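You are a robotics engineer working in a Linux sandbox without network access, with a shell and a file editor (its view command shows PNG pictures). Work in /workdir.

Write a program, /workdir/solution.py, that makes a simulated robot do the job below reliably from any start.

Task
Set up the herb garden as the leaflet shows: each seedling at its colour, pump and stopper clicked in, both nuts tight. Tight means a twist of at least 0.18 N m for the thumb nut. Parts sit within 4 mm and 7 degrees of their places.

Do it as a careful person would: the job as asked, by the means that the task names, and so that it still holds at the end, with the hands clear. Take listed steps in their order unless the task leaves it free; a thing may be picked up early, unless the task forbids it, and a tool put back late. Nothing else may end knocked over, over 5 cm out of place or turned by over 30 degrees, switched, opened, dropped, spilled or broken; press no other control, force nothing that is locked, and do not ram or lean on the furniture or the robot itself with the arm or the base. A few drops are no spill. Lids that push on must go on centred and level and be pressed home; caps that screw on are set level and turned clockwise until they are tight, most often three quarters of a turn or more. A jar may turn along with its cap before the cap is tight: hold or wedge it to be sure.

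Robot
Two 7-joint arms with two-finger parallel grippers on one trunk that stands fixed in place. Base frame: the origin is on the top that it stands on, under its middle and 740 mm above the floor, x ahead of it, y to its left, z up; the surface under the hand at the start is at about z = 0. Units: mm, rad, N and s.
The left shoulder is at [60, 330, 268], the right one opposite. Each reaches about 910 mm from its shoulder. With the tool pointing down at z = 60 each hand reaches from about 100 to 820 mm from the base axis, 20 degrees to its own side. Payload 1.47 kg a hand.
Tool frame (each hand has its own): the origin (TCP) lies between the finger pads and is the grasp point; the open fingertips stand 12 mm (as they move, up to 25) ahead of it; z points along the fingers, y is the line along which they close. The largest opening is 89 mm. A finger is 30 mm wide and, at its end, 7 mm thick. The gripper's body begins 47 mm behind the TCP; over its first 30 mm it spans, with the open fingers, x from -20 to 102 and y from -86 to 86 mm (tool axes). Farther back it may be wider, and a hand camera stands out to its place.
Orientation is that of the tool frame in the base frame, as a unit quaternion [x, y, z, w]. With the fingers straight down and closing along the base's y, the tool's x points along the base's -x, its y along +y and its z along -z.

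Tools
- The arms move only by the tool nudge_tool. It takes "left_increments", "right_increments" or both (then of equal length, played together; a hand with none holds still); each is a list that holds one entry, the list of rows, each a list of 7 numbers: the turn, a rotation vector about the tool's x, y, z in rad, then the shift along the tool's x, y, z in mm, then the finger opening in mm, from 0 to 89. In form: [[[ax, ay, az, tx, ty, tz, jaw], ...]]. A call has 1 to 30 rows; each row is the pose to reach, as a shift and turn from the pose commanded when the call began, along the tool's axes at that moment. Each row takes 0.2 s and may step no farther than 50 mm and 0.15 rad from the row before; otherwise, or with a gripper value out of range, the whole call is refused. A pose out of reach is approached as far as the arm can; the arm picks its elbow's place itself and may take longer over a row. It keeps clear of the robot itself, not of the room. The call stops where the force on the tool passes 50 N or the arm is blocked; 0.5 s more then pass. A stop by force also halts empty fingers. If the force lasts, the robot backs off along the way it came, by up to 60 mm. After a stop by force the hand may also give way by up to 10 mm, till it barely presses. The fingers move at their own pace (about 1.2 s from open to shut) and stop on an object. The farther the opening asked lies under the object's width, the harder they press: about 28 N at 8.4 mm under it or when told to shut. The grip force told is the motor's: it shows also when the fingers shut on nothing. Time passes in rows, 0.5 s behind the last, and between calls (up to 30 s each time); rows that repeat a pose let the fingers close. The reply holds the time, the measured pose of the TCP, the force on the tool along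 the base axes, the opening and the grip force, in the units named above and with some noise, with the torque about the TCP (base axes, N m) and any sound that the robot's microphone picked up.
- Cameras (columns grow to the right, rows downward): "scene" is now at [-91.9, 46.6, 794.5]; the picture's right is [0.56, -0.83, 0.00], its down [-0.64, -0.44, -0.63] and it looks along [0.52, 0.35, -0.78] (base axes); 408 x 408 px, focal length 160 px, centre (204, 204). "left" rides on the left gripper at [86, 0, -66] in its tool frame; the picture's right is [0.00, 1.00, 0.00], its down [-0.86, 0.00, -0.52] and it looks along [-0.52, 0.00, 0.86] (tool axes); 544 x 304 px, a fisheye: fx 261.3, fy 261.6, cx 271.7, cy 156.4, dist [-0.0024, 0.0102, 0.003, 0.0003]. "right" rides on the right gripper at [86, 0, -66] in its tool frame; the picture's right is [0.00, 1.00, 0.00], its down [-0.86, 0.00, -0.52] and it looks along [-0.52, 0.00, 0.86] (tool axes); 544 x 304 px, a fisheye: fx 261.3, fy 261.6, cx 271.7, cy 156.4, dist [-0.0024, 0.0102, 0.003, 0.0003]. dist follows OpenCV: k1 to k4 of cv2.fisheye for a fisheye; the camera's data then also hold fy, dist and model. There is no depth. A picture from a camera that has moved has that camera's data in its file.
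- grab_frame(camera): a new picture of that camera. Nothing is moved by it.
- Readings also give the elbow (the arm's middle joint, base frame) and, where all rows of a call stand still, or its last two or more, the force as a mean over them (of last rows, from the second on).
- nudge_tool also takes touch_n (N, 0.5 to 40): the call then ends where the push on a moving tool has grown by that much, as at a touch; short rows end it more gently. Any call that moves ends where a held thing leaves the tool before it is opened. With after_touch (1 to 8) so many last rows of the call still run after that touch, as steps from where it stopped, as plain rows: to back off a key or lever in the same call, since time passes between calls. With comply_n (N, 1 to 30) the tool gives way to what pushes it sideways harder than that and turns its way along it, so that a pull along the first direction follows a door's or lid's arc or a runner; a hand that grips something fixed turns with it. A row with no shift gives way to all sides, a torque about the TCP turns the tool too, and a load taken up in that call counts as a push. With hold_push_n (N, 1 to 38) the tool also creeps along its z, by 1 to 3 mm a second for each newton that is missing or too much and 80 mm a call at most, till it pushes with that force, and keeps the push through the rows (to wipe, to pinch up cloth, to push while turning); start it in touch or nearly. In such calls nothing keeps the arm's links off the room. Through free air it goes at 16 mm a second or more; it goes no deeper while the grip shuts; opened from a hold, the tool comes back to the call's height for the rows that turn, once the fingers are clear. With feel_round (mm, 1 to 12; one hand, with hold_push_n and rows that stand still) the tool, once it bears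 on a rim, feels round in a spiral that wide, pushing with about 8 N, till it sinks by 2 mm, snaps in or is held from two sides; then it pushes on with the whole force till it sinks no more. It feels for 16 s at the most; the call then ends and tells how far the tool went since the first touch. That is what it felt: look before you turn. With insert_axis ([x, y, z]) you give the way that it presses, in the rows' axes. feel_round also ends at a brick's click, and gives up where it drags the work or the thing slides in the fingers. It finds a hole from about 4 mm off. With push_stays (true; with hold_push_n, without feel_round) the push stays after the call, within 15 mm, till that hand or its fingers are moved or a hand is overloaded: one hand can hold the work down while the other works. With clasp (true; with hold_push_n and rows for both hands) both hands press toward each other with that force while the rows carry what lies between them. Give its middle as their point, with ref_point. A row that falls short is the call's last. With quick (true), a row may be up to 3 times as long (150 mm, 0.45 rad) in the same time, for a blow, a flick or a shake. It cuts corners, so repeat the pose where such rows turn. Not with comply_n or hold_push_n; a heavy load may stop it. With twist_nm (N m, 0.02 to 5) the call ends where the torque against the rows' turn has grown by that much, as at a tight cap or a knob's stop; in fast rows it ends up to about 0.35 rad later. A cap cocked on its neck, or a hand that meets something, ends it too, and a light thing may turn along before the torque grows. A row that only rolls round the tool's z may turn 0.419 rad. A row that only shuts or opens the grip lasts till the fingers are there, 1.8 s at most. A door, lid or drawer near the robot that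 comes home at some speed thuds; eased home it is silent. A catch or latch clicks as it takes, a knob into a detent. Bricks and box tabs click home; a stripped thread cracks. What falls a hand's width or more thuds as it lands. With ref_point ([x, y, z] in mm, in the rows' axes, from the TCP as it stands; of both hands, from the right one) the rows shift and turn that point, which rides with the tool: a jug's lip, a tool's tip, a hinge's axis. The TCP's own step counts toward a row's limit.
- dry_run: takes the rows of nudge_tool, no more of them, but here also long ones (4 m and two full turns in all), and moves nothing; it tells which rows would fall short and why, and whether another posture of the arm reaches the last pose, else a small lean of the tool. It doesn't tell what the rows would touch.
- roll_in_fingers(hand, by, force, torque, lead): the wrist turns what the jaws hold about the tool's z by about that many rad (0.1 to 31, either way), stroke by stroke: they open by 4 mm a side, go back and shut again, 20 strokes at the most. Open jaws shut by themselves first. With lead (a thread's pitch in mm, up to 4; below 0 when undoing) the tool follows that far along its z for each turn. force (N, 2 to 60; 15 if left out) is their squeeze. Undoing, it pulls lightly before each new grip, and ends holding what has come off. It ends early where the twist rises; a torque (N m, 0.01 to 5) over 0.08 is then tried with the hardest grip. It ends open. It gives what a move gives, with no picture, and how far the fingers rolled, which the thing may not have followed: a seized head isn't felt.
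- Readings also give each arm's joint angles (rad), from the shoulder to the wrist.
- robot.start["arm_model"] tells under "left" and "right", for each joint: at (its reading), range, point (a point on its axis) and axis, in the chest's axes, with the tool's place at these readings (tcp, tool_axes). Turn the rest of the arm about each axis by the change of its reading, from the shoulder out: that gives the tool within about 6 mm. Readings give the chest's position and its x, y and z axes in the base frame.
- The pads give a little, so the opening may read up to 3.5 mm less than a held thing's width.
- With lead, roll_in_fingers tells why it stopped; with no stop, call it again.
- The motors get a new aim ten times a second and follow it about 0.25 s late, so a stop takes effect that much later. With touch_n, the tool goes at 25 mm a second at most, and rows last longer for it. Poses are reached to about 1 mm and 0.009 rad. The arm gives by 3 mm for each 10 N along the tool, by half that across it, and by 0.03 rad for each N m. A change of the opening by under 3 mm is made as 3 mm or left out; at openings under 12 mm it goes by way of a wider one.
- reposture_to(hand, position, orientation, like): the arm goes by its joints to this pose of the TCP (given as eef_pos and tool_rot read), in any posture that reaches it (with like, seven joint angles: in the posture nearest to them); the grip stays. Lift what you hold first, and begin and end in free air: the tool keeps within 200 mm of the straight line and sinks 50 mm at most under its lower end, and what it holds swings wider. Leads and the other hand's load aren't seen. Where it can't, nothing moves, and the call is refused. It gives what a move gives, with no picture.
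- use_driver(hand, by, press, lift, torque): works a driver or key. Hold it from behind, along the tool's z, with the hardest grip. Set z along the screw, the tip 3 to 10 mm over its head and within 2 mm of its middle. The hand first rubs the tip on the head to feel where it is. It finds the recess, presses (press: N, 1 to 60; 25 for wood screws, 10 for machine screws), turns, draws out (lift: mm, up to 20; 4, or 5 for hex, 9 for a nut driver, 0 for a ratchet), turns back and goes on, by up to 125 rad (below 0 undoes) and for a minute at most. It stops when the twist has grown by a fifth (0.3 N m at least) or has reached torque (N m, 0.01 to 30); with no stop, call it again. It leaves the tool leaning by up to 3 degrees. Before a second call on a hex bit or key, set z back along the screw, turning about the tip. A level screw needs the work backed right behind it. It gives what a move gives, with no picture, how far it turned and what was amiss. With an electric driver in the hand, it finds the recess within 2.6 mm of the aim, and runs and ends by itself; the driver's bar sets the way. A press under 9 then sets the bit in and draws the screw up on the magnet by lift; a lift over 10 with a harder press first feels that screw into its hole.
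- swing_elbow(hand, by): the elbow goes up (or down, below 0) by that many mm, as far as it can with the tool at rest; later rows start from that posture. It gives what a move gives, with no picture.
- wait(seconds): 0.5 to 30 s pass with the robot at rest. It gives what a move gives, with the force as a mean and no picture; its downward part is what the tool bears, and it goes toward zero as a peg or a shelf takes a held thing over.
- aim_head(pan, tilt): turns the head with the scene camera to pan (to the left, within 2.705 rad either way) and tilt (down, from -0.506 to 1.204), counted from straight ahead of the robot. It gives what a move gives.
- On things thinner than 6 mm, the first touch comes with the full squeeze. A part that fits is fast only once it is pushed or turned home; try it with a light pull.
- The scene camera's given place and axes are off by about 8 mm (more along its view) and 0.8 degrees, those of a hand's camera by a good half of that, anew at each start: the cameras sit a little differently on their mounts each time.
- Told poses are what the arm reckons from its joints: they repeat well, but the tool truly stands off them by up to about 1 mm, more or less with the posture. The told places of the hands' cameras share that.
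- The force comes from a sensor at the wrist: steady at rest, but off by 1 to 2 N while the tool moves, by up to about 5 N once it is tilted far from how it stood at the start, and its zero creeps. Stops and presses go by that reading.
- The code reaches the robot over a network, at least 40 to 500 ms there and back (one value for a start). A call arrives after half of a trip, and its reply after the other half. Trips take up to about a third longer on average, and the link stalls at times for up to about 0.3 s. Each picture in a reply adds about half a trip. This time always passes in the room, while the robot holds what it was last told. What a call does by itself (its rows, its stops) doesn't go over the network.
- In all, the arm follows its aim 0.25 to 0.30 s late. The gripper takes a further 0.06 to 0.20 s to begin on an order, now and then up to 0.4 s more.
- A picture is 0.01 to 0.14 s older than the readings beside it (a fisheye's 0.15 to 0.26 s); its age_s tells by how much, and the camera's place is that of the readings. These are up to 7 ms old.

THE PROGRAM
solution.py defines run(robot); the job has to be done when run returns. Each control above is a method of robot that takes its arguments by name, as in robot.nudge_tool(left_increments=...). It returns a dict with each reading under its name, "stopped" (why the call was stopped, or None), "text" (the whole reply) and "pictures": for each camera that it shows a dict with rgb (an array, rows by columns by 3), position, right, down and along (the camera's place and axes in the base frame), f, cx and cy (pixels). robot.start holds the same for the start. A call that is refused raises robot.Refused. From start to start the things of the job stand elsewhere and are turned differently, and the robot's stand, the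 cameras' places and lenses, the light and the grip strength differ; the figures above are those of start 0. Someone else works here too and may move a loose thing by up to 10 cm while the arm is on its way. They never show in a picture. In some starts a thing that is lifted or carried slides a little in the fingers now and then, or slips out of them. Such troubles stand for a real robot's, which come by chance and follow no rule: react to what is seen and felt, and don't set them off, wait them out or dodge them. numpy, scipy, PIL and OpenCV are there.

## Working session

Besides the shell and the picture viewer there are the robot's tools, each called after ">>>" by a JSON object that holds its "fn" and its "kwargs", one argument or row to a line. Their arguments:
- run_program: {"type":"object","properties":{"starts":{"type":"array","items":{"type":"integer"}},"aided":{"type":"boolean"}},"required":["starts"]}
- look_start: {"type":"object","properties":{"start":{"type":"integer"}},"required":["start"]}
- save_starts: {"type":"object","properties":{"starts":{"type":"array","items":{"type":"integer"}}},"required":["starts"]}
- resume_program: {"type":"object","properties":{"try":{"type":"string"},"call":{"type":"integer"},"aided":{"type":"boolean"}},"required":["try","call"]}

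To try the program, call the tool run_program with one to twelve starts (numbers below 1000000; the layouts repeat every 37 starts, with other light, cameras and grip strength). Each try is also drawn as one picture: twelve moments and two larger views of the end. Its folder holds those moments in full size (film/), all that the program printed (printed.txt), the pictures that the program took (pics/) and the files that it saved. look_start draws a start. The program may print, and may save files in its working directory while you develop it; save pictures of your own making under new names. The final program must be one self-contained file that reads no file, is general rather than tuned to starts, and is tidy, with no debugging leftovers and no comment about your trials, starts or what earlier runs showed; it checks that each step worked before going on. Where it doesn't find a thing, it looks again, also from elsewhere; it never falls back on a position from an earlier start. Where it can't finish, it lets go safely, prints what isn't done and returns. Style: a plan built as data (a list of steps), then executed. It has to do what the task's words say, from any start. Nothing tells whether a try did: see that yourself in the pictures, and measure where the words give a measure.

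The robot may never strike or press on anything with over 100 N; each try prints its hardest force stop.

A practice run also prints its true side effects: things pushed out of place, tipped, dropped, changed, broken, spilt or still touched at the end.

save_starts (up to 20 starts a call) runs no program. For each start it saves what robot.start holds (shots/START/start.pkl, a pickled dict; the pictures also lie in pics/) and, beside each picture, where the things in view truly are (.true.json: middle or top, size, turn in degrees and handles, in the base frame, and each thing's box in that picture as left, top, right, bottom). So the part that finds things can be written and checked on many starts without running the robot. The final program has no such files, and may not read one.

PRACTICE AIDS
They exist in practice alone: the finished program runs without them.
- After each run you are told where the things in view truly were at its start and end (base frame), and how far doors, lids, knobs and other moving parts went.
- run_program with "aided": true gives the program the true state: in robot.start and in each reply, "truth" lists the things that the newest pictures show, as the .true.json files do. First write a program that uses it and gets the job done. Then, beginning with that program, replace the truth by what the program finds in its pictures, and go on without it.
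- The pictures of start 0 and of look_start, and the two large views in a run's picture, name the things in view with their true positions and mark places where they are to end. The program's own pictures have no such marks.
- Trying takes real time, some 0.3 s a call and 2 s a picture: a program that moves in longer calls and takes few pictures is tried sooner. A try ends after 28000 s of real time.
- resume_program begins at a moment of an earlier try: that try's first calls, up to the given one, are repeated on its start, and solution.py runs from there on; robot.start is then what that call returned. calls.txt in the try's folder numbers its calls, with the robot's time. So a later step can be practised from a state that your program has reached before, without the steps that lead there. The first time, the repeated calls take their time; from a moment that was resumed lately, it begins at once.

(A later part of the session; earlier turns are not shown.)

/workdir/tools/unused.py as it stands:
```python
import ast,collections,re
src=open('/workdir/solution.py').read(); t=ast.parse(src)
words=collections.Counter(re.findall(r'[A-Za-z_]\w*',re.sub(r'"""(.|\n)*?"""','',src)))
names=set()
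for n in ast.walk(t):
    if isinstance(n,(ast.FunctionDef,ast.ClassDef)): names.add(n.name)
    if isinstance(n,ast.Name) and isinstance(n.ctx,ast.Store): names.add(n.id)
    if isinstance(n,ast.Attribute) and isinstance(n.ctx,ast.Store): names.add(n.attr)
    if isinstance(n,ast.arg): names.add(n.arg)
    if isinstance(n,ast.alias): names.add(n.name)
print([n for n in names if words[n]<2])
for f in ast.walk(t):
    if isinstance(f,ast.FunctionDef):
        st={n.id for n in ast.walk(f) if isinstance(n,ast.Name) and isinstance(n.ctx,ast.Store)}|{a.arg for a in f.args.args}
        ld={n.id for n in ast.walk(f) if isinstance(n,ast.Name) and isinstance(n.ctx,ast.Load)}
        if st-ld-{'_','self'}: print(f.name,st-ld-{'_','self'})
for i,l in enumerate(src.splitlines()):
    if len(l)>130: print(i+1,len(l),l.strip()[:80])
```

```bash
cd /workdir; cat tools/endpics.py; cat tools/final.py; cat tools/t.py; diff -ru old_caches/src_035 src | grep -v '^Only'
```

```text
import sys,glob,cv2,numpy as np
exec(open('/workdir/tools/dev.py').read())
ims=[]
for r in sys.argv[1:]:
    fs=sorted(glob.glob(f'/workdir/runs/{r}/pics/*_[lr]*.png'),key=lambda f:int(os.path.basename(f).split('_')[0]))
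    # last picture, and the picture that shows most red
    def red(f):
        a=cv2.imread(f).astype(int); return np.sum((a[...,2]>2.2*a[...,1])&(a[...,2]>2.2*a[...,0])&(a[...,2]>70))
    late=fs[int(len(fs)*.6):]
    for f in (max(late,key=red),fs[-2],fs[-1]):
        im=(255*(cv2.imread(f)/255)**.75).astype(np.uint8); cv2.putText(im,r[4:]+' '+os.path.basename(f)[:-4],(30,20),0,.6,(0,255,255),1); ims.append(im)
sheet(ims,W=1650)
import glob,re,ast
src='\n\n'.join(open(f).read().rstrip('\n')+'\n' for f in sorted(glob.glob('/workdir/src/*.py')))
src=''.join(l for l in src.splitlines(True) if not re.match(r'\s*note\(',l))
assert 'note(' not in src and 'extra(' not in src
ast.parse(src); open('/workdir/solution.py','w').write(src); print(len(src.splitlines()),'lines, longest',max(map(len,src.splitlines())))
exec(open('/workdir/tools/dev.py').read()); exec(open('/workdir/tools/fake.py').read())
os.chdir('/tmp'); exec(open('/workdir/dev/notes.py').read()); import time,traceback
Hand.look=lambda s:type('V',(),{'screens':[0],'mount':s.mount,'tool':s.pose})()
measure=lambda thing,*a,**k:Fit(thing.pose,1,1,np.zeros(6)); fit_model=lambda m,p,*a,**k:Fit(p,1,1,np.zeros(6)); Hand.holds=lambda s,k:True; sweep=lambda m,p,*a,**k:p
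measure_held=lambda k,p,*a:(Fit(p,1,1,np.zeros(6)),)*2
right_way_round=lambda t,v:t.pose
Hand.lower=lambda s,p,st,e=0:(s.move(p),0)[1]
for k in map(int,sys.argv[1:]):
    b=cached_bench(k); t0=time.time()
    Fake.roll_in_fingers=lambda s,**k:s.reply(stopped='the twist rose to the torque')
    _r=Fake.reply; Fake.reply=lambda s,**k:_r(s,heard='snap',**k)
    w=Worker(b)
    for step in PLAN:
        t=time.time(); f=Fitting(w,step); persist(f.attempt,f.recover)
    w.stand_down(); print(k,'calls',b.link.calls,b.link.readings['time_s'],'cpu',round(time.time()-t0),flush=True)
diff -ru old_caches/src_035/b_models.py src/b_models.py
--- old_caches/src_035/b_models.py	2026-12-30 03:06:09.296881490 +0000
+++ src/b_models.py	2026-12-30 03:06:09.322318239 +0000
@@ -270,6 +270,7 @@
                       rod((38, 0, -120), (85, 0, -88), 9, 4), rod((0, 0, -170), (0, 0, -250), 46, 3)])
 
 
+@functools.cache
 def part_balls(kind):
     """Points on the edges of a part's hull, for checking its way while it is carried."""
     points = [np.linspace(a, b, int(norm(b - a) / 25) + 2) for piece in kind.hull
diff -ru old_caches/src_035/e_arms.py src/e_arms.py
--- old_caches/src_035/e_arms.py	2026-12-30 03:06:09.296820920 +0000
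+++ src/e_arms.py	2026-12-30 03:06:09.317444779 +0000
@@ -16,8 +16,8 @@
 
 
 def balls_at(poses, balls):
-    points = balls[:, :3] @ poses[:, :3, :3].transpose(0, 2, 1) + poses[:, None, :3, 3]
-    return np.concatenate([points, np.broadcast_to(balls[:, 3:], points.shape[:2] + (1,))], -1)
+    points = balls[..., :3] @ poses[:, :3, :3].transpose(0, 2, 1) + poses[:, None, :3, 3]
+    return np.concatenate([points, np.broadcast_to(balls[..., 3:], points.shape[:2] + (1,))], -1)
 
 
 def ball_solids(balls):
@@ -109,6 +109,10 @@
             return solids
         return solids + [cone(82, (230, 440), at=carry(standing(self.base, self.sense * swivel), (-15, self.sense * 65, 0))[:2])]
 
+    def shoulder_room(self, joints, balls):
+        """For each posture, how far the balls of a load keep from the bulge of this arm's own shoulder."""
+        return clearance(balls_at(np.linalg.inv(self.frames(joints)[:, 0]), balls), self.column(0.0)[-1:]) + 5
+
 
 HEAD_POLE = [cone(52, (0, 62)), block((-34, 40), around(56), (0, 900), pose=spin(y=-0.26))]
 TABLE_TOP = block(around(6000), around(6000), (-100, -3))
diff -ru old_caches/src_035/f_rig.py src/f_rig.py
--- old_caches/src_035/f_rig.py	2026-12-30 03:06:09.296866490 +0000
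+++ src/f_rig.py	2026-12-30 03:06:09.317596909 +0000
@@ -194,8 +194,10 @@
         """For each posture, the distances that the arm keeps from the things and from the robot's body."""
         balls = balls_at(self.arm.poses(joints), self.shape(opening, load))
         links = self.arm.balls(joints)[:, 3:]
-        return (np.minimum(clearance(balls, things), clearance(links, things) + 12),
-                np.minimum(clearance(balls, body + self.arm.keep_out), clearance(links, body) + 12))
+        from_body = np.minimum(clearance(balls, body + self.arm.keep_out), clearance(links, body) + 12)
+        if load is not None:
+            from_body = np.minimum(from_body, self.arm.shoulder_room(joints, balls[:, -len(load):]))
+        return np.minimum(clearance(balls, things), clearance(links, things) + 12), from_body
 
     def ladder(self, pose, near, things, body, opening, load, berth=3):
         """Poses straight above a pose and their postures, as far up as the hand can go and keep a berth."""
diff -ru old_caches/src_035/h_grasps.py src/h_grasps.py
--- old_caches/src_035/h_grasps.py	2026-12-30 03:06:09.296897390 +0000
+++ src/h_grasps.py	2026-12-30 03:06:09.321863529 +0000
@@ -30,8 +30,11 @@
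     return shift(y=-carry(held, (0, kind.across, 0))[1]) @ held
 
 
-def strain(bench, hand, poses, opening, rise, without):
-    """How awkward tool poses are for a hand that comes down from rise above them; infinite if impossible."""
+def strain(bench, hand, poses, opening, rise, without, load=None):
+    """How awkward tool poses are for a hand that comes down from rise above them; infinite if impossible.
+
+    load holds the balls of what the hand brings along, where it is to end.
+    """
     arm, flat = hand.arm, poses.reshape(-1, 4, 4)
     sideways, slant = np.abs(flat[:, 2, 1]), np.arccos(np.clip(-flat[:, 2, 2], -1, 1))
     costs = 4 * sideways + 2 * slant ** 2 + slant / 2
@@ -46,6 +49,8 @@
             left, joints = left[reached], joints[reached]
         if len(left):
             from_things, from_body = hand.room(joints, solids, body, opening)
+            if load is not None:
+                from_body = np.minimum(from_body, arm.shoulder_room(joints, load + (0, 0, height, 0)))
             slack = np.minimum(joints - arm.low, arm.high - joints).min(1)
             costs[left] += (2 * np.maximum(1 - from_things / 10, 0) ** 2 + 3 * np.maximum(1 - from_body / 35, 0) ** 2
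                             + 2 * np.maximum(1 - slack / 0.45, 0) ** 2 + 4 * (slack < 0.12) + 0.3 * np.abs(joints[:, 4])
@@ -95,8 +100,8 @@
 
 def arriving(bench, hand, thing, goal, held):
     """The same for setting it down at a goal."""
-    kind = thing.kind
-    costs = strain(bench, hand, goal.pose @ kind.turns[:, None] @ held, kind.width + RELEASE_GAP, goal.rise, [thing])
+    kind, load = thing.kind, balls_at(goal.pose[None], part_balls(thing.kind))
+    costs = strain(bench, hand, goal.pose @ kind.turns[:, None] @ held, kind.width + RELEASE_GAP, goal.rise, [thing], load)
     return costs + np.where(goal.upright & (held[:, 2, 2] > -0.99), np.inf, 0)
 
 
```

```bash
cd /workdir; ls runs | tail -26; (python3 tools/t.py 0 1 2 3 4 5 6 7 8 9 10 11 12 13 14 15 16 17 18 > /tmp/fa.txt 2>&1 &) ; (python3 tools/t.py 19 20 21 22 23 24 25 26 27 28 29 30 31 32 33 34 35 36 > /tmp/fb.txt 2>&1 &); sleep 1; python3 tools/endpics.py $(ls runs | grep -E 'start10(13|14|15|16|17|18)$')
```

```text
034_start83
034_start87
035_start1001
035_start1002
035_start1003
035_start1004
035_start1005
035_start1006
036_start1007
036_start1008
036_start1009
036_start1010
036_start1011
036_start1012
037_start1013
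037_start1014
037_start1015
037_start1016
037_start1017
037_start1018
038_start1019
038_start1020
038_start1021
038_start1022
038_start1023
038_start1024
```

View /workdir/pics/m.png

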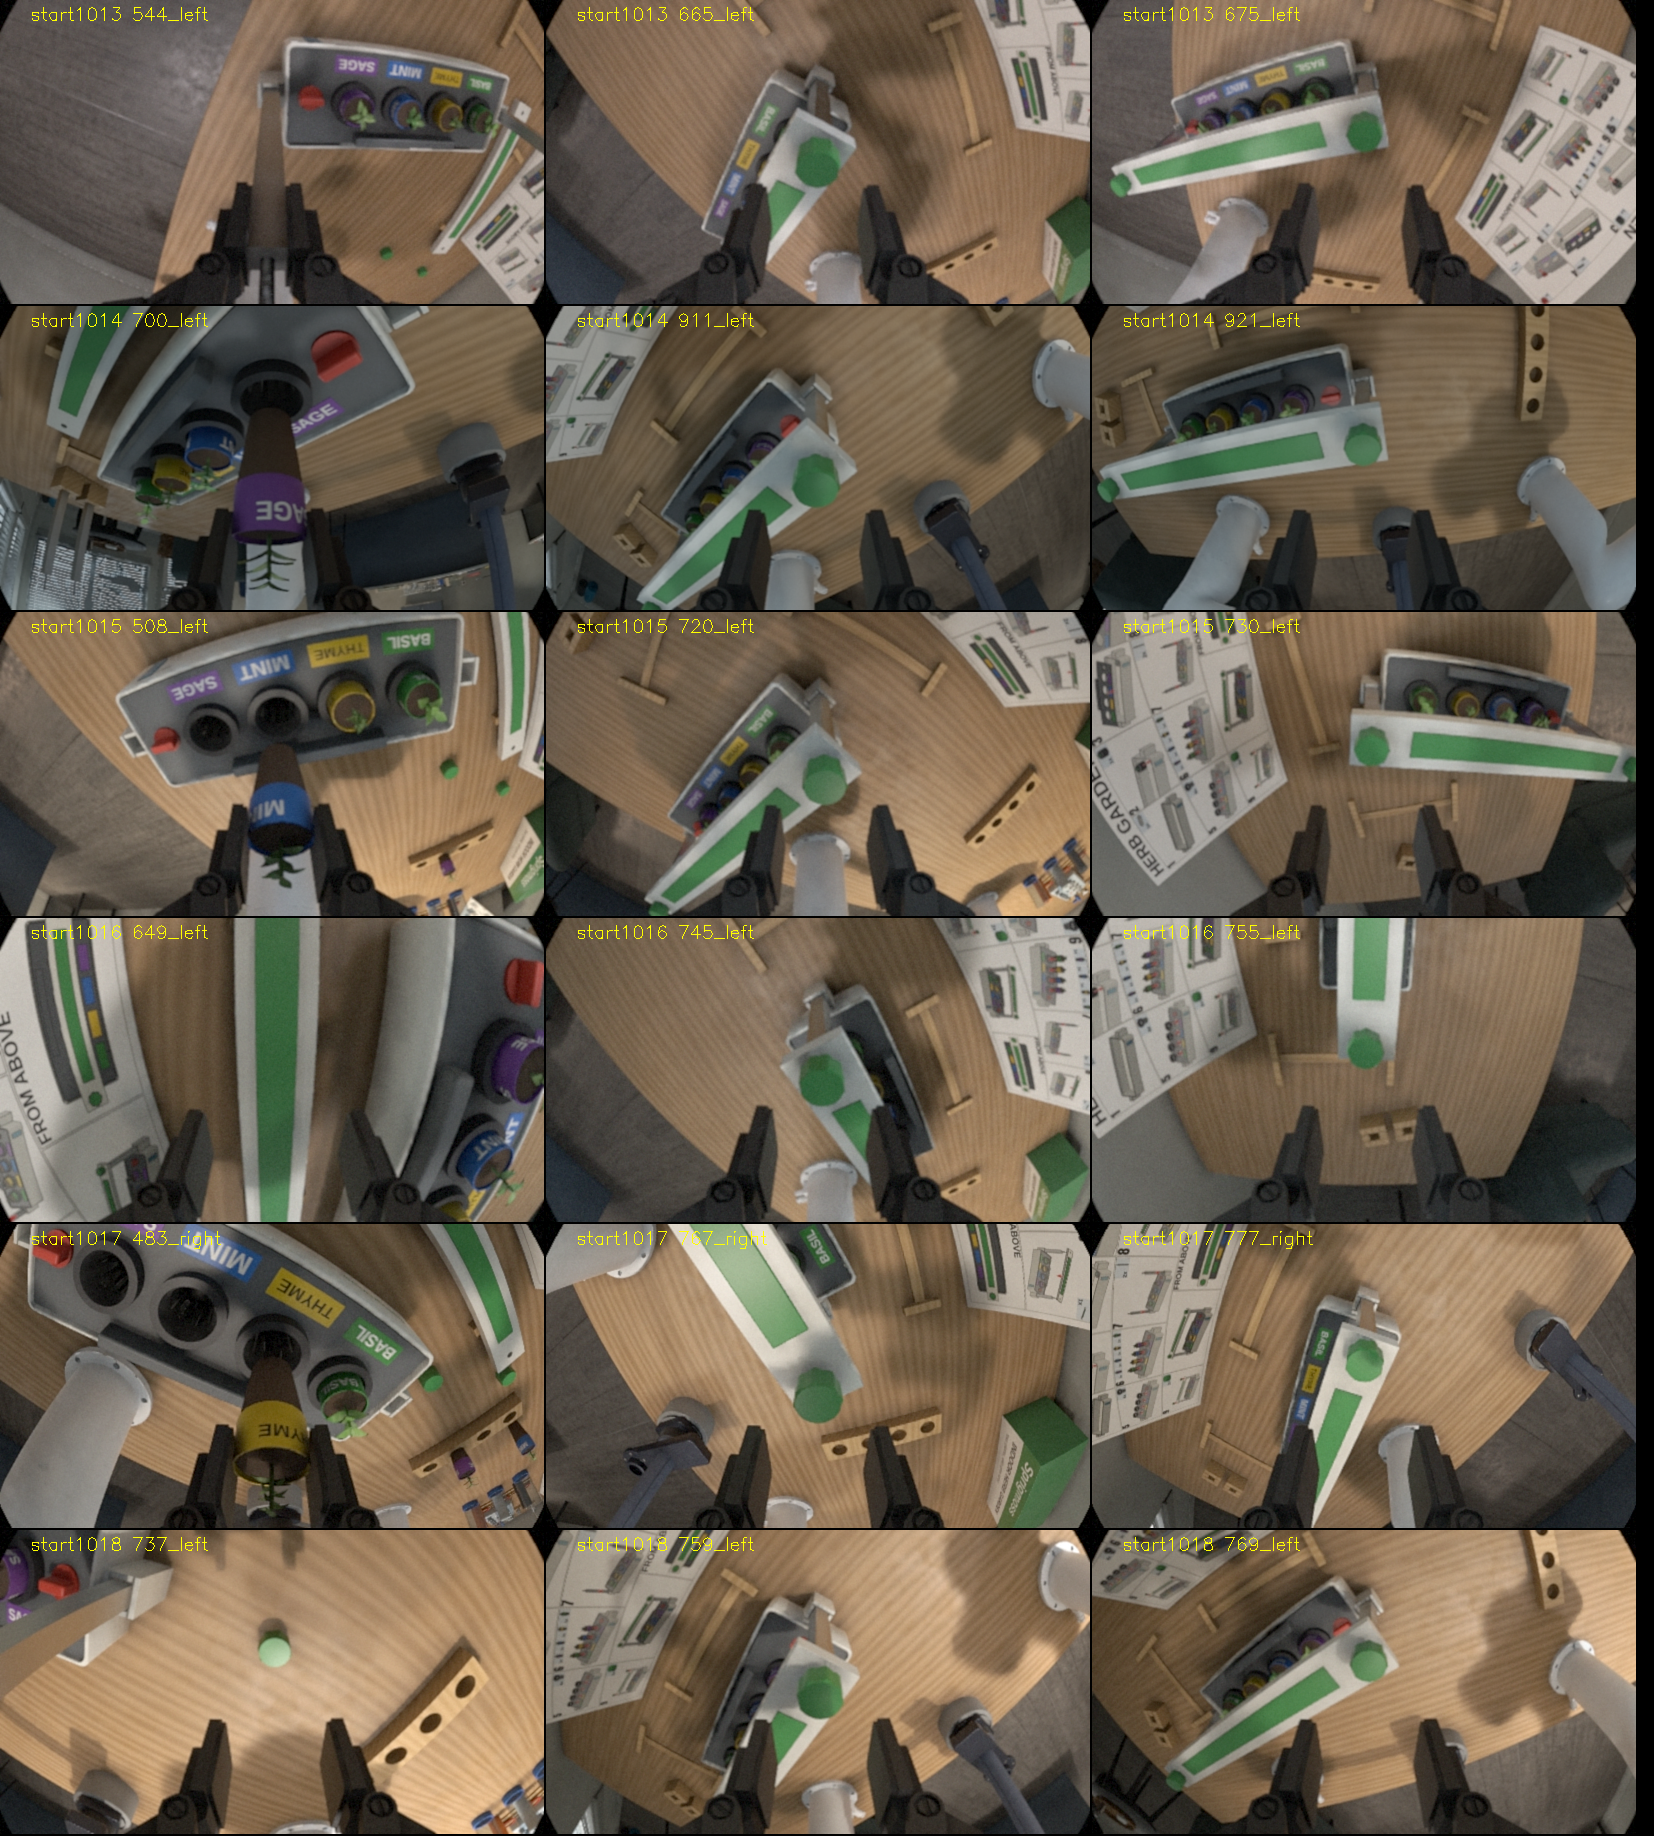

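```bash
cd /workdir; python3 tools/endpics.py $(ls runs | grep -E 'start10(19|20|21|22|23|24)$'); cat /tmp/fa.txt /tmp/fb.txt | tail -30
```

```text
0 calls 3 670.8 cpu 38
```

View /workdir/pics/m.png

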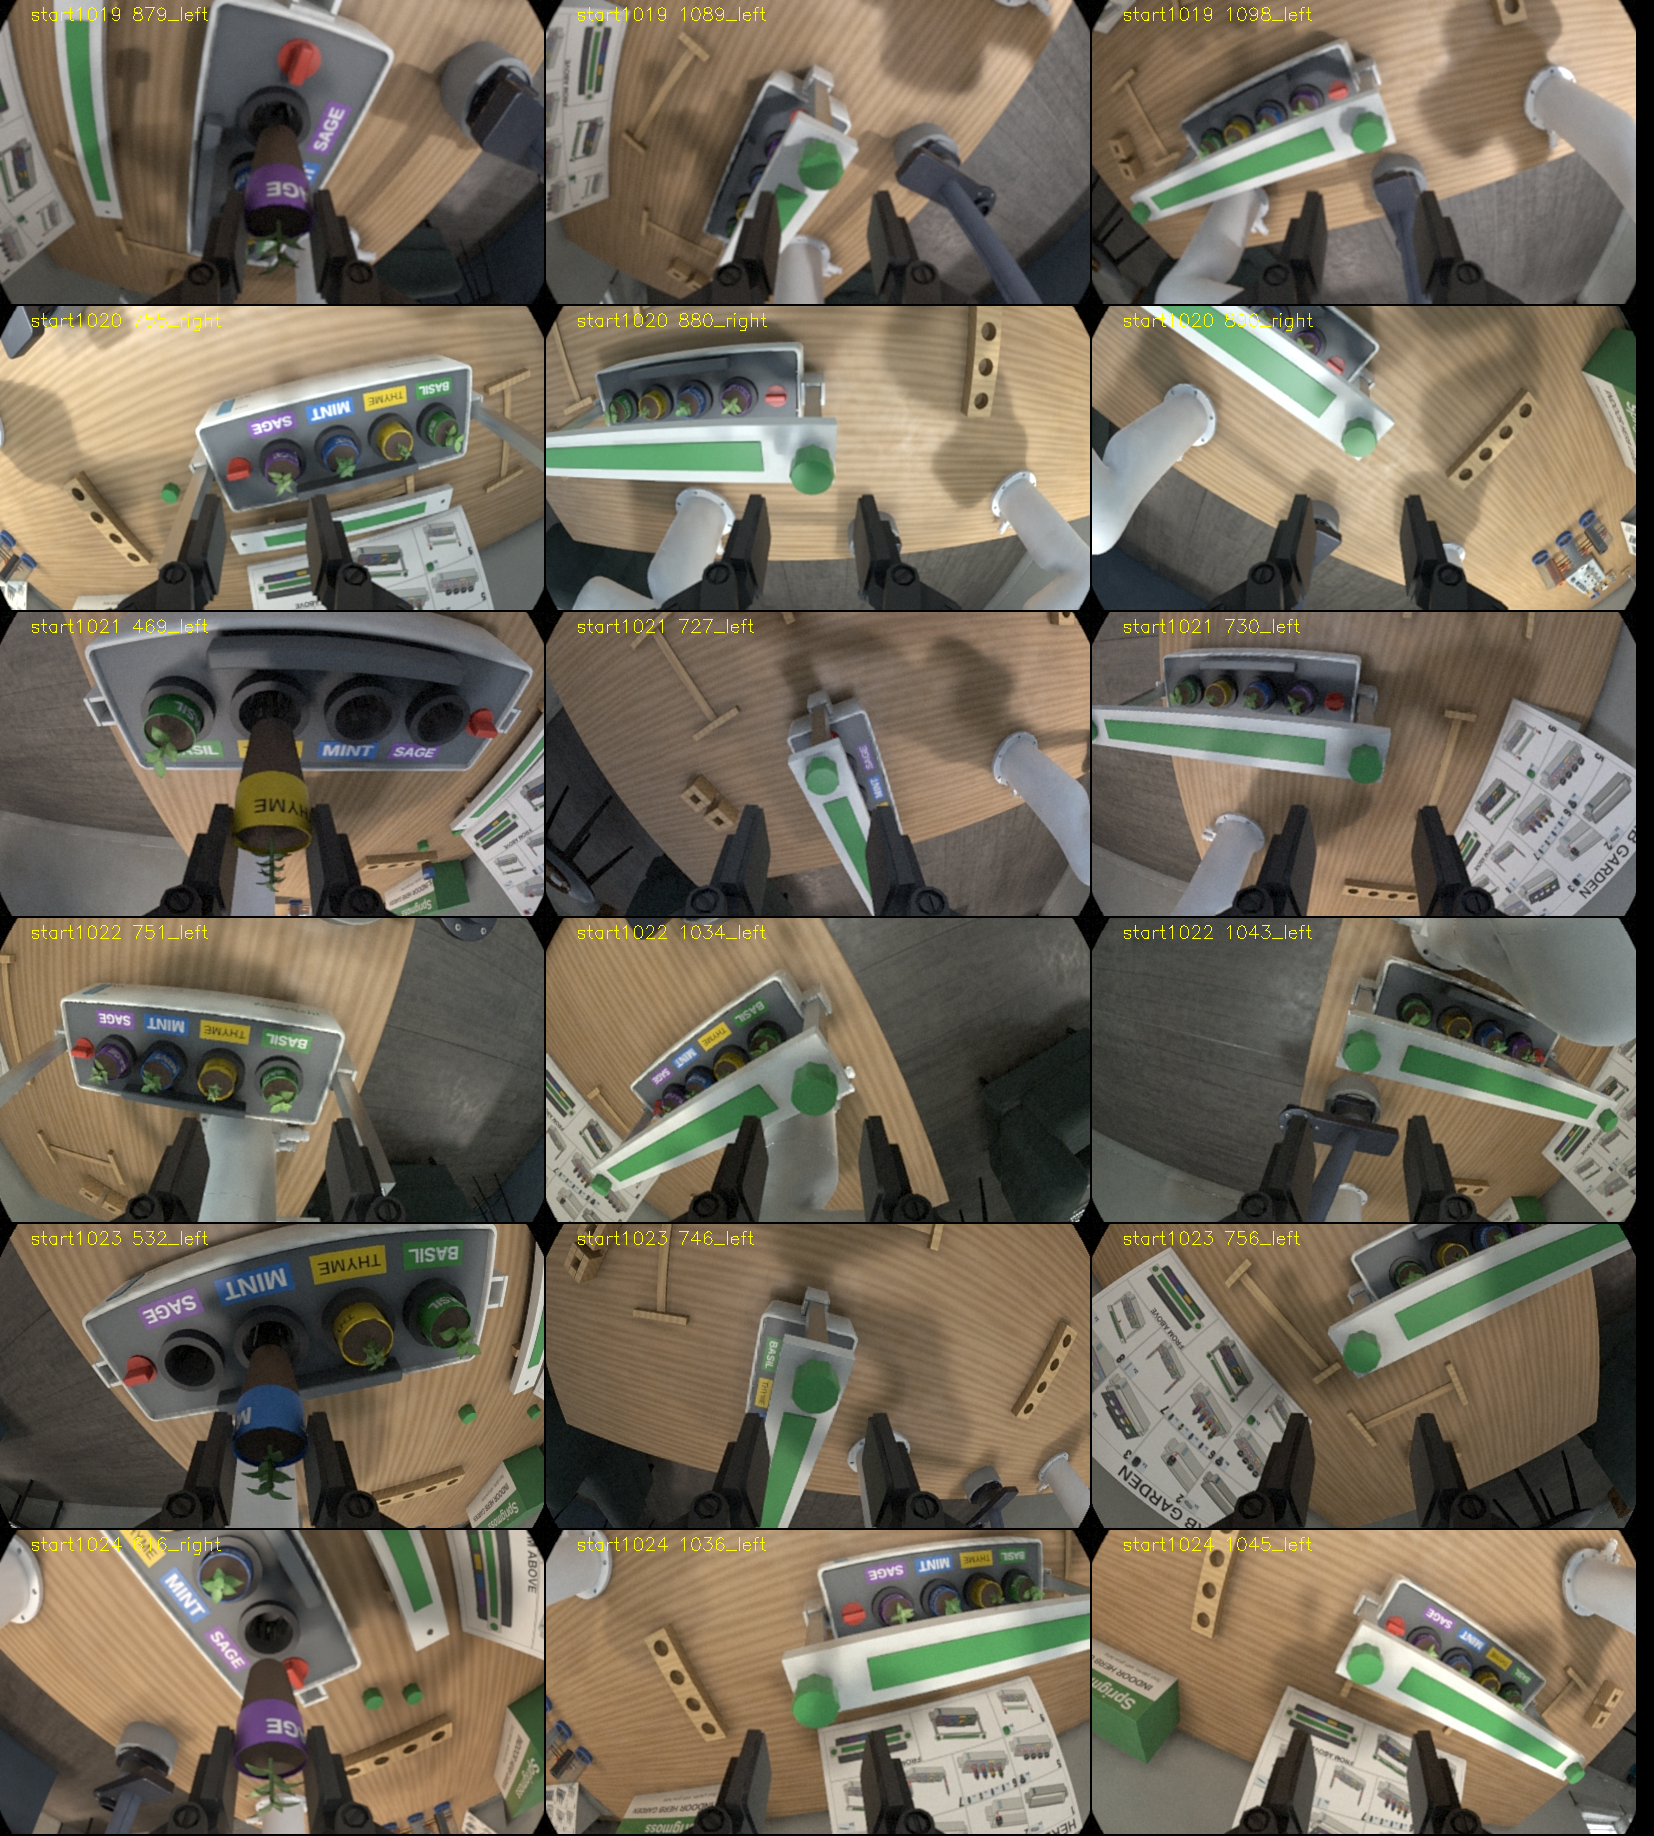

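```bash
sleep 560; cat /tmp/fa.txt /tmp/fb.txt | tail -50
```

```text
0 calls 3 670.8 cpu 38
1 calls 10 951.8 cpu 114
2 calls 10 899.6 cpu 45
3 calls 8 981.6 cpu 58
4 calls 3 696.8 cpu 35
5 calls 9 906.4 cpu 50
6 calls 9 696.8 cpu 59
7 calls 8 841.0 cpu 104
8 calls 8 911.4 cpu 69
19 calls 8 829.4 cpu 70
20 calls 8 734.6 cpu 46
21 calls 10 919.4 cpu 64
22 calls 3 690.8 cpu 56
23 calls 10 887.4 cpu 53
24 calls 4 748.4 cpu 73
25 calls 8 909.6 cpu 109
26 calls 8 952.2 cpu 92
```

```bash
sleep 570; cat /tmp/fa.txt /tmp/fb.txt | tail -50; pgrep -fa tools/t.py
```

```text
0 calls 3 670.8 cpu 38
1 calls 10 951.8 cpu 114
2 calls 10 899.6 cpu 45
3 calls 8 981.6 cpu 58
4 calls 3 696.8 cpu 35
5 calls 9 906.4 cpu 50
6 calls 9 696.8 cpu 59
7 calls 8 841.0 cpu 104
8 calls 8 911.4 cpu 69
9 calls 10 839.6 cpu 48
10 calls 10 862.6 cpu 39
11 calls 8 863.4 cpu 54
12 calls 8 871.8 cpu 39
13 calls 3 693.0 cpu 63
14 calls 3 674.2 cpu 32
15 calls 8 923.6 cpu 56
16 calls 3 782.0 cpu 73
17 calls 4 716.4 cpu 85
18 calls 10 857.2 cpu 65
19 calls 8 829.4 cpu 70
20 calls 8 734.6 cpu 46
21 calls 10 919.4 cpu 64
22 calls 3 690.8 cpu 56
23 calls 10 887.4 cpu 53
24 calls 4 748.4 cpu 73
25 calls 8 909.6 cpu 109
26 calls 8 952.2 cpu 92
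27 calls 10 992.0 cpu 121
28 calls 3 838.0 cpu 76
29 calls 8 920.2 cpu 55
30 calls 8 771.6 cpu 39
31 calls 8 856.8 cpu 53
32 calls 8 899.4 cpu 100
33 calls 9 747.2 cpu 71
34 calls 4 682.8 cpu 60
35 calls 3 683.8 cpu 30
```

```bash
cd /workdir; sleep 45; tail -2 /tmp/fb.txt; python3 tools/final.py; python3 tools/unused.py; cp solution.py tools/solution_039.py; mkdir -p old_caches/src_039; cp src/*.py old_caches/src_039/
```

```text
35 calls 3 683.8 cpu 30
36 calls 4 933.4 cpu 78
2303 lines, longest 130
['__post_init__', 'numpy']
claim {'claimed'}
```

>>> {"fn": "run_program", "kwargs": {
  "starts": [1059,1025,1026,1027,1028,1029]
}}

```text
start 1059: the program ran to its end; ended at 1876 s after 824 calls; force stops 0; side effects: none; picture: runs/039_start1059/film.png
truly, at the start (base frame, mm): herb garden tank middle [130.0, 203.0, 35.0], turned 0.0 degrees; planting deck middle [285.0, 490.0, 25.0], turned 12.0 degrees; net basket middle [167.0, 62.0, 26.0], turned 0.0 degrees; basil seedling middle [352.0, -205.0, 47.0], turned -90.0 degrees; net basket middle [258.0, -134.0, 26.0], turned -104.0 degrees; thyme seedling middle [146.0, -237.0, 43.0], turned -88.0 degrees; net basket middle [536.0, -197.0, 26.0], turned 6.0 degrees; mint seedling middle [348.0, -340.0, 43.0], turned 25.0 degrees; net basket middle [415.0, -97.0, 26.0], turned 173.0 degrees; sage seedling middle [455.0, -262.0, 43.0], turned -179.0 degrees; lamp post middle [350.0, 655.0, 115.0], turned -124.0 degrees; lamp post middle [404.0, 620.0, 115.0], turned -124.0 degrees; grow lamp middle [439.0, 201.0, 19.0], turned 81.0 degrees; water pump middle [194.0, -103.0, 17.0], turned -95.0 degrees; thumb nut middle [472.0, -37.0, 10.0], turned -2.0 degrees; thumb nut middle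 [490.0, -90.0, 10.0], turned -148.0 degrees
truly, at the end (base frame, mm): herb garden tank middle [128.0, 201.0, 35.0], turned 0.0 degrees; planting deck middle [128.0, 201.0, 72.0], turned 0.0 degrees; net basket middle [147.0, 203.0, 52.0], turned -150.0 degrees; basil seedling middle [29.0, 203.0, 72.0], turned -134.0 degrees; net basket middle [89.0, 202.0, 52.0], turned -119.0 degrees; thyme seedling middle [90.0, 202.0, 72.0], turned 168.0 degrees; net basket middle [204.0, 203.0, 52.0], turned 66.0 degrees; mint seedling middle [147.0, 203.0, 72.0], turned -34.0 degrees; net basket middle [30.0, 203.0, 52.0], turned 114.0 degrees; sage seedling middle [205.0, 202.0, 72.0], turned 2.0 degrees; lamp post middle [-36.0, 200.0, 115.0], turned -92.0 degrees; lamp post middle [292.0, 203.0, 115.0], turned -90.0 degrees; grow lamp middle [127.0, 202.0, 204.0], turned 1.0 degrees; thumb nut middle [-36.0, 200.0, 219.0], turned -176.0 degrees; thumb nut middle [292.0, 203.0, 219.0], turned -135.0 degrees
Trying again: the pump is not where it was

start 1025: the program ran to its end; ended at 1924 s after 806 calls; force stops 0; side effects: none; picture: runs/039_start1025/film.png
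truly, at the start (base frame, mm): herb garden tank middle [262.0, 265.0, 35.0], turned -93.0 degrees; planting deck middle [187.0, 527.0, 26.0], turned -178.0 degrees; net basket middle [242.0, -248.0, 26.0], turned -151.0 degrees; basil seedling middle [311.0, -160.0, 47.0], turned -90.0 degrees; net basket middle [10.0, 192.0, 26.0], turned -80.0 degrees; thyme seedling middle [198.0, 4.0, 43.0], turned 105.0 degrees; net basket middle [59.0, -169.0, 26.0], turned 131.0 degrees; mint seedling middle [377.0, -282.0, 43.0], turned -71.0 degrees; net basket middle [546.0, -127.0, 26.0], turned 127.0 degrees; sage seedling middle [208.0, -80.0, 43.0], turned -177.0 degrees; lamp post middle [338.0, 658.0, 115.0], turned -95.0 degrees; lamp post middle [402.0, 653.0, 115.0], turned -95.0 degrees; grow lamp middle [390.0, 238.0, 22.0], turned -90.0 degrees; water pump middle [110.0, 145.0, 17.0], turned -89.0 degrees; thumb nut middle [318.0, 37.0, 10.0], turned 35.0 degrees; thumb nut middle [322.0, -26.0, 10.0], turned -144.0 degrees
truly, at the end (base frame, mm): herb garden tank middle [262.0, 266.0, 35.0], turned -92.0 degrees; planting deck middle [263.0, 265.0, 72.0], turned -92.0 degrees; net basket middle [267.0, 306.0, 52.0], turned -93.0 degrees; basil seedling middle [269.0, 363.0, 72.0], turned 179.0 degrees; net basket middle [261.0, 189.0, 52.0], turned 124.0 degrees; thyme seedling middle [266.0, 306.0, 72.0], turned 163.0 degrees; net basket middle [264.0, 247.0, 52.0], turned 70.0 degrees; mint seedling middle [264.0, 247.0, 72.0], turned 2.0 degrees; net basket middle [269.0, 363.0, 52.0], turned 25.0 degrees; sage seedling middle [261.0, 189.0, 72.0], turned 179.0 degrees; lamp post middle [269.0, 430.0, 115.0], turned 86.0 degrees; lamp post middle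 [256.0, 102.0, 115.0], turned 86.0 degrees; grow lamp middle [263.0, 265.0, 204.0], turned -92.0 degrees; thumb nut middle [256.0, 102.0, 219.0], turned -32.0 degrees; thumb nut middle [269.0, 430.0, 219.0], turned -3.0 degrees; filler stopper middle [258.0, 143.0, 70.0], turned 88.0 degrees

start 1026: the program ran to its end; ended at 1945 s after 912 calls; force stops 0; side effects: none; picture: runs/039_start1026/film.png
truly, at the start (base frame, mm): herb garden tank middle [239.0, 395.0, 35.0], turned -90.0 degrees; planting deck middle [192.0, 663.0, 22.0], turned 175.0 degrees; net basket middle [207.0, -87.0, 26.0], turned -97.0 degrees; basil seedling middle [282.0, 66.0, 43.0], turned 125.0 degrees; net basket middle [533.0, 55.0, 26.0], turned 6.0 degrees; thyme seedling middle [233.0, 121.0, 43.0], turned -89.0 degrees; net basket middle [297.0, -77.0, 26.0], turned 172.0 degrees; mint seedling middle [353.0, 138.0, 43.0], turned 136.0 degrees; net basket middle [-7.0, 122.0, 26.0], turned -109.0 degrees; sage seedling middle [248.0, -5.0, 47.0], turned -90.0 degrees; lamp post middle [221.0, 824.0, 115.0], turned -102.0 degrees; lamp post middle [284.0, 810.0, 115.0], turned -102.0 degrees; grow lamp middle [413.0, 407.0, 22.0], turned -90.0 degrees; water pump middle [121.0, 206.0, 17.0], turned -97.0 degrees; thumb nut middle [295.0, 125.0, 10.0], turned -146.0 degrees; thumb nut middle [291.0, 179.0, 10.0], turned 86.0 degrees
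truly, at the end (base frame, mm): herb garden tank middle [241.0, 400.0, 35.0], turned -88.0 degrees; planting deck middle [242.0, 401.0, 72.0], turned -88.0 degrees; net basket middle [245.0, 383.0, 52.0], turned -35.0 degrees; net basket middle [243.0, 441.0, 52.0], turned 21.0 degrees; thyme seedling middle [242.0, 442.0, 72.0], turned -28.0 degrees; mint seedling middle [244.0, 383.0, 72.0], turned -178.0 degrees; net basket middle [246.0, 325.0, 52.0], turned -170.0 degrees; sage seedling middle [246.0, 325.0, 72.0], turned -162.0 degrees; lamp post middle [247.0, 236.0, 115.0], turned 1.0 degrees; grow lamp middle [241.0, 399.0, 204.0], turned -88.0 degrees; thumb nut middle [235.0, 564.0, 219.0], turned -140.0 degrees; thumb nut middle [246.0, 236.0, 219.0], turned -30.0 degrees
Trying again: stopped in row 10 (right hand): the held thing left the tool; the commanded pose is now the measured one
Trying again: the pump is not where it was

start 1027: the program ran to its end; ended at 1883 s after 773 calls; force stops 0; side effects: none; picture: runs/039_start1027/film.png
truly, at the start (base frame, mm): herb garden tank middle [168.0, 634.0, 35.0], turned -4.0 degrees; planting deck middle [375.0, 857.0, 26.0], turned 2.0 degrees; net basket middle [460.0, 67.0, 26.0], turned -1.0 degrees; basil seedling middle [352.0, 145.0, 47.0], turned -90.0 degrees; net basket middle [185.0, 492.0, 26.0], turned -108.0 degrees; thyme seedling middle [244.0, 145.0, 47.0], turned -90.0 degrees; net basket middle [149.0, 79.0, 26.0], turned -132.0 degrees; mint seedling middle [521.0, 221.0, 43.0], turned -48.0 degrees; net basket middle [299.0, 513.0, 26.0], turned 161.0 degrees; sage seedling middle [351.0, 40.0, 43.0], turned -15.0 degrees; lamp post middle [222.0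, 977.0, 115.0], turned -90.0 degrees; lamp post middle [286.0, 976.0, 115.0], turned -90.0 degrees; grow lamp middle [410.0, 594.0, 22.0], turned -95.0 degrees; water pump middle [212.0, 385.0, 17.0], turned 52.0 degrees; thumb nut middle [274.0, 306.0, 10.0], turned -153.0 degrees; thumb nut middle [352.0, 240.0, 10.0], turned 173.0 degrees
truly, at the end (base frame, mm): herb garden tank middle [165.0, 633.0, 35.0], turned -3.0 degrees; planting deck middle [164.0, 634.0, 72.0], turned -4.0 degrees; net basket middle [66.0, 642.0, 52.0], turned 7.0 degrees; basil seedling middle [66.0, 643.0, 72.0], turned 26.0 degrees; net basket middle [182.0, 636.0, 52.0], turned -94.0 degrees; thyme seedling middle [124.0, 640.0, 72.0], turned 26.0 degrees; net basket middle [241.0, 632.0, 52.0], turned 78.0 degrees; mint seedling middle [181.0, 637.0, 72.0], turned 128.0 degrees; net basket middle [124.0, 639.0, 52.0], turned -175.0 degrees; sage seedling middle [240.0, 633.0, 72.0], turned 131.0 degrees; lamp post middle [1.0, 643.0, 115.0], turned -5.0 degrees; lamp post middle [328.0, 623.0, 115.0], turned 85.0 degrees; grow lamp middle [166.0, 634.0, 204.0], turned 177.0 degrees; thumb nut middle [1.0, 643.0, 219.0], turned -52.0 degrees; thumb nut middle [328.0, 623.0, 219.0], turned 152.0 degrees; filler stopper middle [286.0, 627.0, 70.0], turned 176.0 degrees
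Trying again: the basket is not where it was
Trying again: stopped in row 9 (left hand): the held thing left the tool; the commanded pose is now the measured one

start 1028: the program ran to its end; ended at 2106 s after 904 calls; force stops 0; side effects: none; picture: runs/039_start1028/film.png
truly, at the start (base frame, mm): herb garden tank middle [255.0, 232.0, 35.0], turned -82.0 degrees; planting deck middle [261.0, 504.0, 26.0], turned -4.0 degrees; net basket middle [120.0, 157.0, 26.0], turned -168.0 degrees; basil seedling middle [334.0, -94.0, 43.0], turned 108.0 degrees; net basket middle [266.0, -124.0, 26.0], turned 31.0 degrees; thyme seedling middle [156.0, -95.0, 43.0], turned 5.0 degrees; net basket middle [32.0, -185.0, 26.0], turned 90.0 degrees; mint seedling middle [354.0, -263.0, 43.0], turned 66.0 degrees; net basket middle [235.0, -336.0, 26.0], turned 1.0 degrees; sage seedling middle [235.0, -212.0, 47.0], turned -95.0 degrees; lamp post middle [286.0, 658.0, 115.0], turned -129.0 degrees; lamp post middle [336.0, 618.0, 115.0], turned -129.0 degrees; grow lamp middle [391.0, 184.0, 22.0], turned -89.0 degrees; water pump middle [131.0, -20.0, 17.0], turned -133.0 degrees; thumb nut middle [334.0, -14.0, 10.0], turned 87.0 degrees; thumb nut middle [444.0, -110.0, 10.0], turned -44.0 degrees
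truly, at the end (base frame, mm): herb garden tank middle [250.0, 234.0, 35.0], turned -82.0 degrees; planting deck middle [251.0, 234.0, 72.0], turned -82.0 degrees; net basket middle [248.0, 274.0, 52.0], turned -176.0 degrees; basil seedling middle [241.0, 331.0, 72.0], turned 40.0 degrees; net basket middle [241.0, 331.0, 52.0], turned -35.0 degrees; thyme seedling middle [247.0, 274.0, 72.0], turned -152.0 degrees; net basket middle [263.0, 159.0, 52.0], turned 83.0 degrees; mint seedling middle [255.0, 218.0, 72.0], turned 149.0 degrees; net basket middle [255.0, 218.0, 52.0], turned -142.0 degrees; sage seedling middle [263.0, 159.0, 72.0], turned -57.0 degrees; lamp post middle [273.0, 72.0, 115.0], turned 96.0 degrees; lamp post middle [229.0, 397.0, 115.0], turned -83.0 degrees; grow lamp middle [252.0, 234.0, 204.0], turned 98.0 degrees; thumb nut middle [273.0, 72.0, 219.0], turned -42.0 degrees; thumb nut middle [229.0, 397.0, 219.0], turned 149.0 degrees; filler stopper middle [267.0, 113.0, 70.0], turned -82.0 degrees
Trying again: the left hand met something at [138. -12.  41.]
Trying again: the right hand met something at [131. -14.  36.]
Trying again: the left hand met something at [142. -16.  36.]
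Trying again: the basket is not where it was

start 1029: the program ran to its end; ended at 1908 s after 810 calls; force stops 0; side effects: none; picture: runs/039_start1029/film.png
truly, at the start (base frame, mm): herb garden tank middle [265.0, 73.0, 35.0], turned -91.0 degrees; planting deck middle [297.0, 347.0, 26.0], turned 2.0 degrees; net basket middle [364.0, -185.0, 26.0], turned 15.0 degrees; basil seedling middle [421.0, -463.0, 43.0], turned -108.0 degrees; net basket middle [105.0, 84.0, 26.0], turned -15.0 degrees; thyme seedling middle [167.0, -402.0, 43.0], turned -120.0 degrees; net basket middle [19.0, -119.0, 26.0], turned 127.0 degrees; mint seedling middle [446.0, -351.0, 47.0], turned -88.0 degrees; net basket middle [265.0, -471.0, 26.0], turned -133.0 degrees; sage seedling middle [339.0, -476.0, 43.0], turned 143.0 degrees; lamp post middle [272.0, 478.0, 115.0], turned -98.0 degrees; lamp post middle [335.0, 469.0, 115.0], turned -98.0 degrees; grow lamp middle [450.0, 90.0, 22.0], turned 86.0 degrees; water pump middle [238.0, -178.0, 23.0], turned -99.0 degrees; thumb nut middle [244.0, -268.0, 10.0], turned 128.0 degrees; thumb nut middle [624.0, -267.0, 10.0], turned -135.0 degrees
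truly, at the end (base frame, mm): herb garden tank middle [262.0, 74.0, 35.0], turned -91.0 degrees; planting deck middle [263.0, 74.0, 72.0], turned -91.0 degrees; net basket middle [265.0, 114.0, 52.0], turned 59.0 degrees; basil seedling middle [266.0, 171.0, 72.0], turned -108.0 degrees; net basket middle [265.0, 172.0, 52.0], turned -46.0 degrees; thyme seedling middle [264.0, 114.0, 72.0], turned -31.0 degrees; net basket middle [264.0, -2.0, 52.0], turned 74.0 degrees; mint seedling middle [265.0, 56.0, 72.0], turned -88.0 degrees; net basket middle [265.0, 56.0, 52.0], turned -119.0 degrees; sage seedling middle [264.0, -2.0, 72.0], turned -127.0 degrees; lamp post middle [261.0, -90.0, 115.0], turned -2.0 degrees; lamp post middle [264.0, 238.0, 115.0], turned -92.0 degrees; grow lamp middle [262.0, 75.0, 204.0], turned 90.0 degrees; thumb nut middle [264.0, 238.0, 219.0], turned -57.0 degrees; thumb nut middle [261.0, -90.0, 219.0], turned -34.0 degrees; filler stopper middle [261.0, -48.0, 70.0], turned 89.0 degrees
Trying again: the basket is not where it was
```

```bash
cd /workdir; cat tools/picrange.py; grep -n -i -E 'touch|stopp' runs/039_start1028/calls.txt | head -20; sed -n 1,5p runs/039_start1028/calls.txt; ls runs/039_start1028/pics | head -80 | tr '\n' ' '
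```

```text
import sys
exec(open('/workdir/tools/dev.py').read())
r,a,b=sys.argv[1],int(sys.argv[2]),int(sys.argv[3]); step=int(sys.argv[4]) if len(sys.argv)>4 else 1
fs=sorted(glob.glob(f'/workdir/runs/{r}/pics/*_[lr]*.png'),key=lambda f:int(os.path.basename(f).split('_')[0]))
ims=[]
for f in [f for f in fs if a<=int(os.path.basename(f).split('_')[0])<=b][::step]:
    j=json.load(open(f[:-4]+'.json')); tool=View(loadpic(f)).told@inverse(CAMERA)
    im=(255*(cv2.imread(f)/255)**.75).astype(np.uint8); cv2.putText(im,os.path.basename(f)[:-4]+' '+str(origin(tool).round().astype(int)),(30,20),0,.6,(0,255,255),1); ims.append(im)
sheet(ims[:18],W=1650); print(len(ims))
1 2.1 s nudge_tool
2 3.9 s reposture_to
3 5.8 s reposture_to
4 7.6 s reposture_to
5 9.5 s reposture_to
000_left.json 000_left.png 000_right.json 000_right.png 000_scene.json 000_scene.png 015_left.json 015_left.png 020_left.json 020_left.png 025_left.json 025_left.png 035_left.json 035_left.png 044_right.json 044_right.png 053_right.json 053_right.png 057_right.json 057_right.png 074_left.json 074_left.png 079_left.json 079_left.png 084_left.json 084_left.png 089_left.json 089_left.png 095_left.json 095_left.png 101_left.json 101_left.png 105_left.json 105_left.png 108_left.json 108_left.png 112_left.json 112_left.png 133_right.json 133_right.png 136_right.json 136_right.png 141_right.json 141_right.png 144_right.json 144_right.png 167_left.json 167_left.png 169_left.json 169_left.png 197_right.json 197_right.png 200_right.json 200_right.png 226_left.json 226_left.png 228_left.json 228_left.png 254_right.json 254_right.png 256_right.json 256_right.png 265_right.json 265_right.png 277_right.json 277_right.png 279_right.json 279_right.png 296_right.json 296_right.png 307_right.json 307_right.png 309_right.json 309_right.png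 320_right.json 320_right.png 322_right.json 322_right.png 336_right.json 336_right.png 
```

```bash
cd /workdir; python3 tools/picrange.py 039_start1028 74 256
```

```text
21
```

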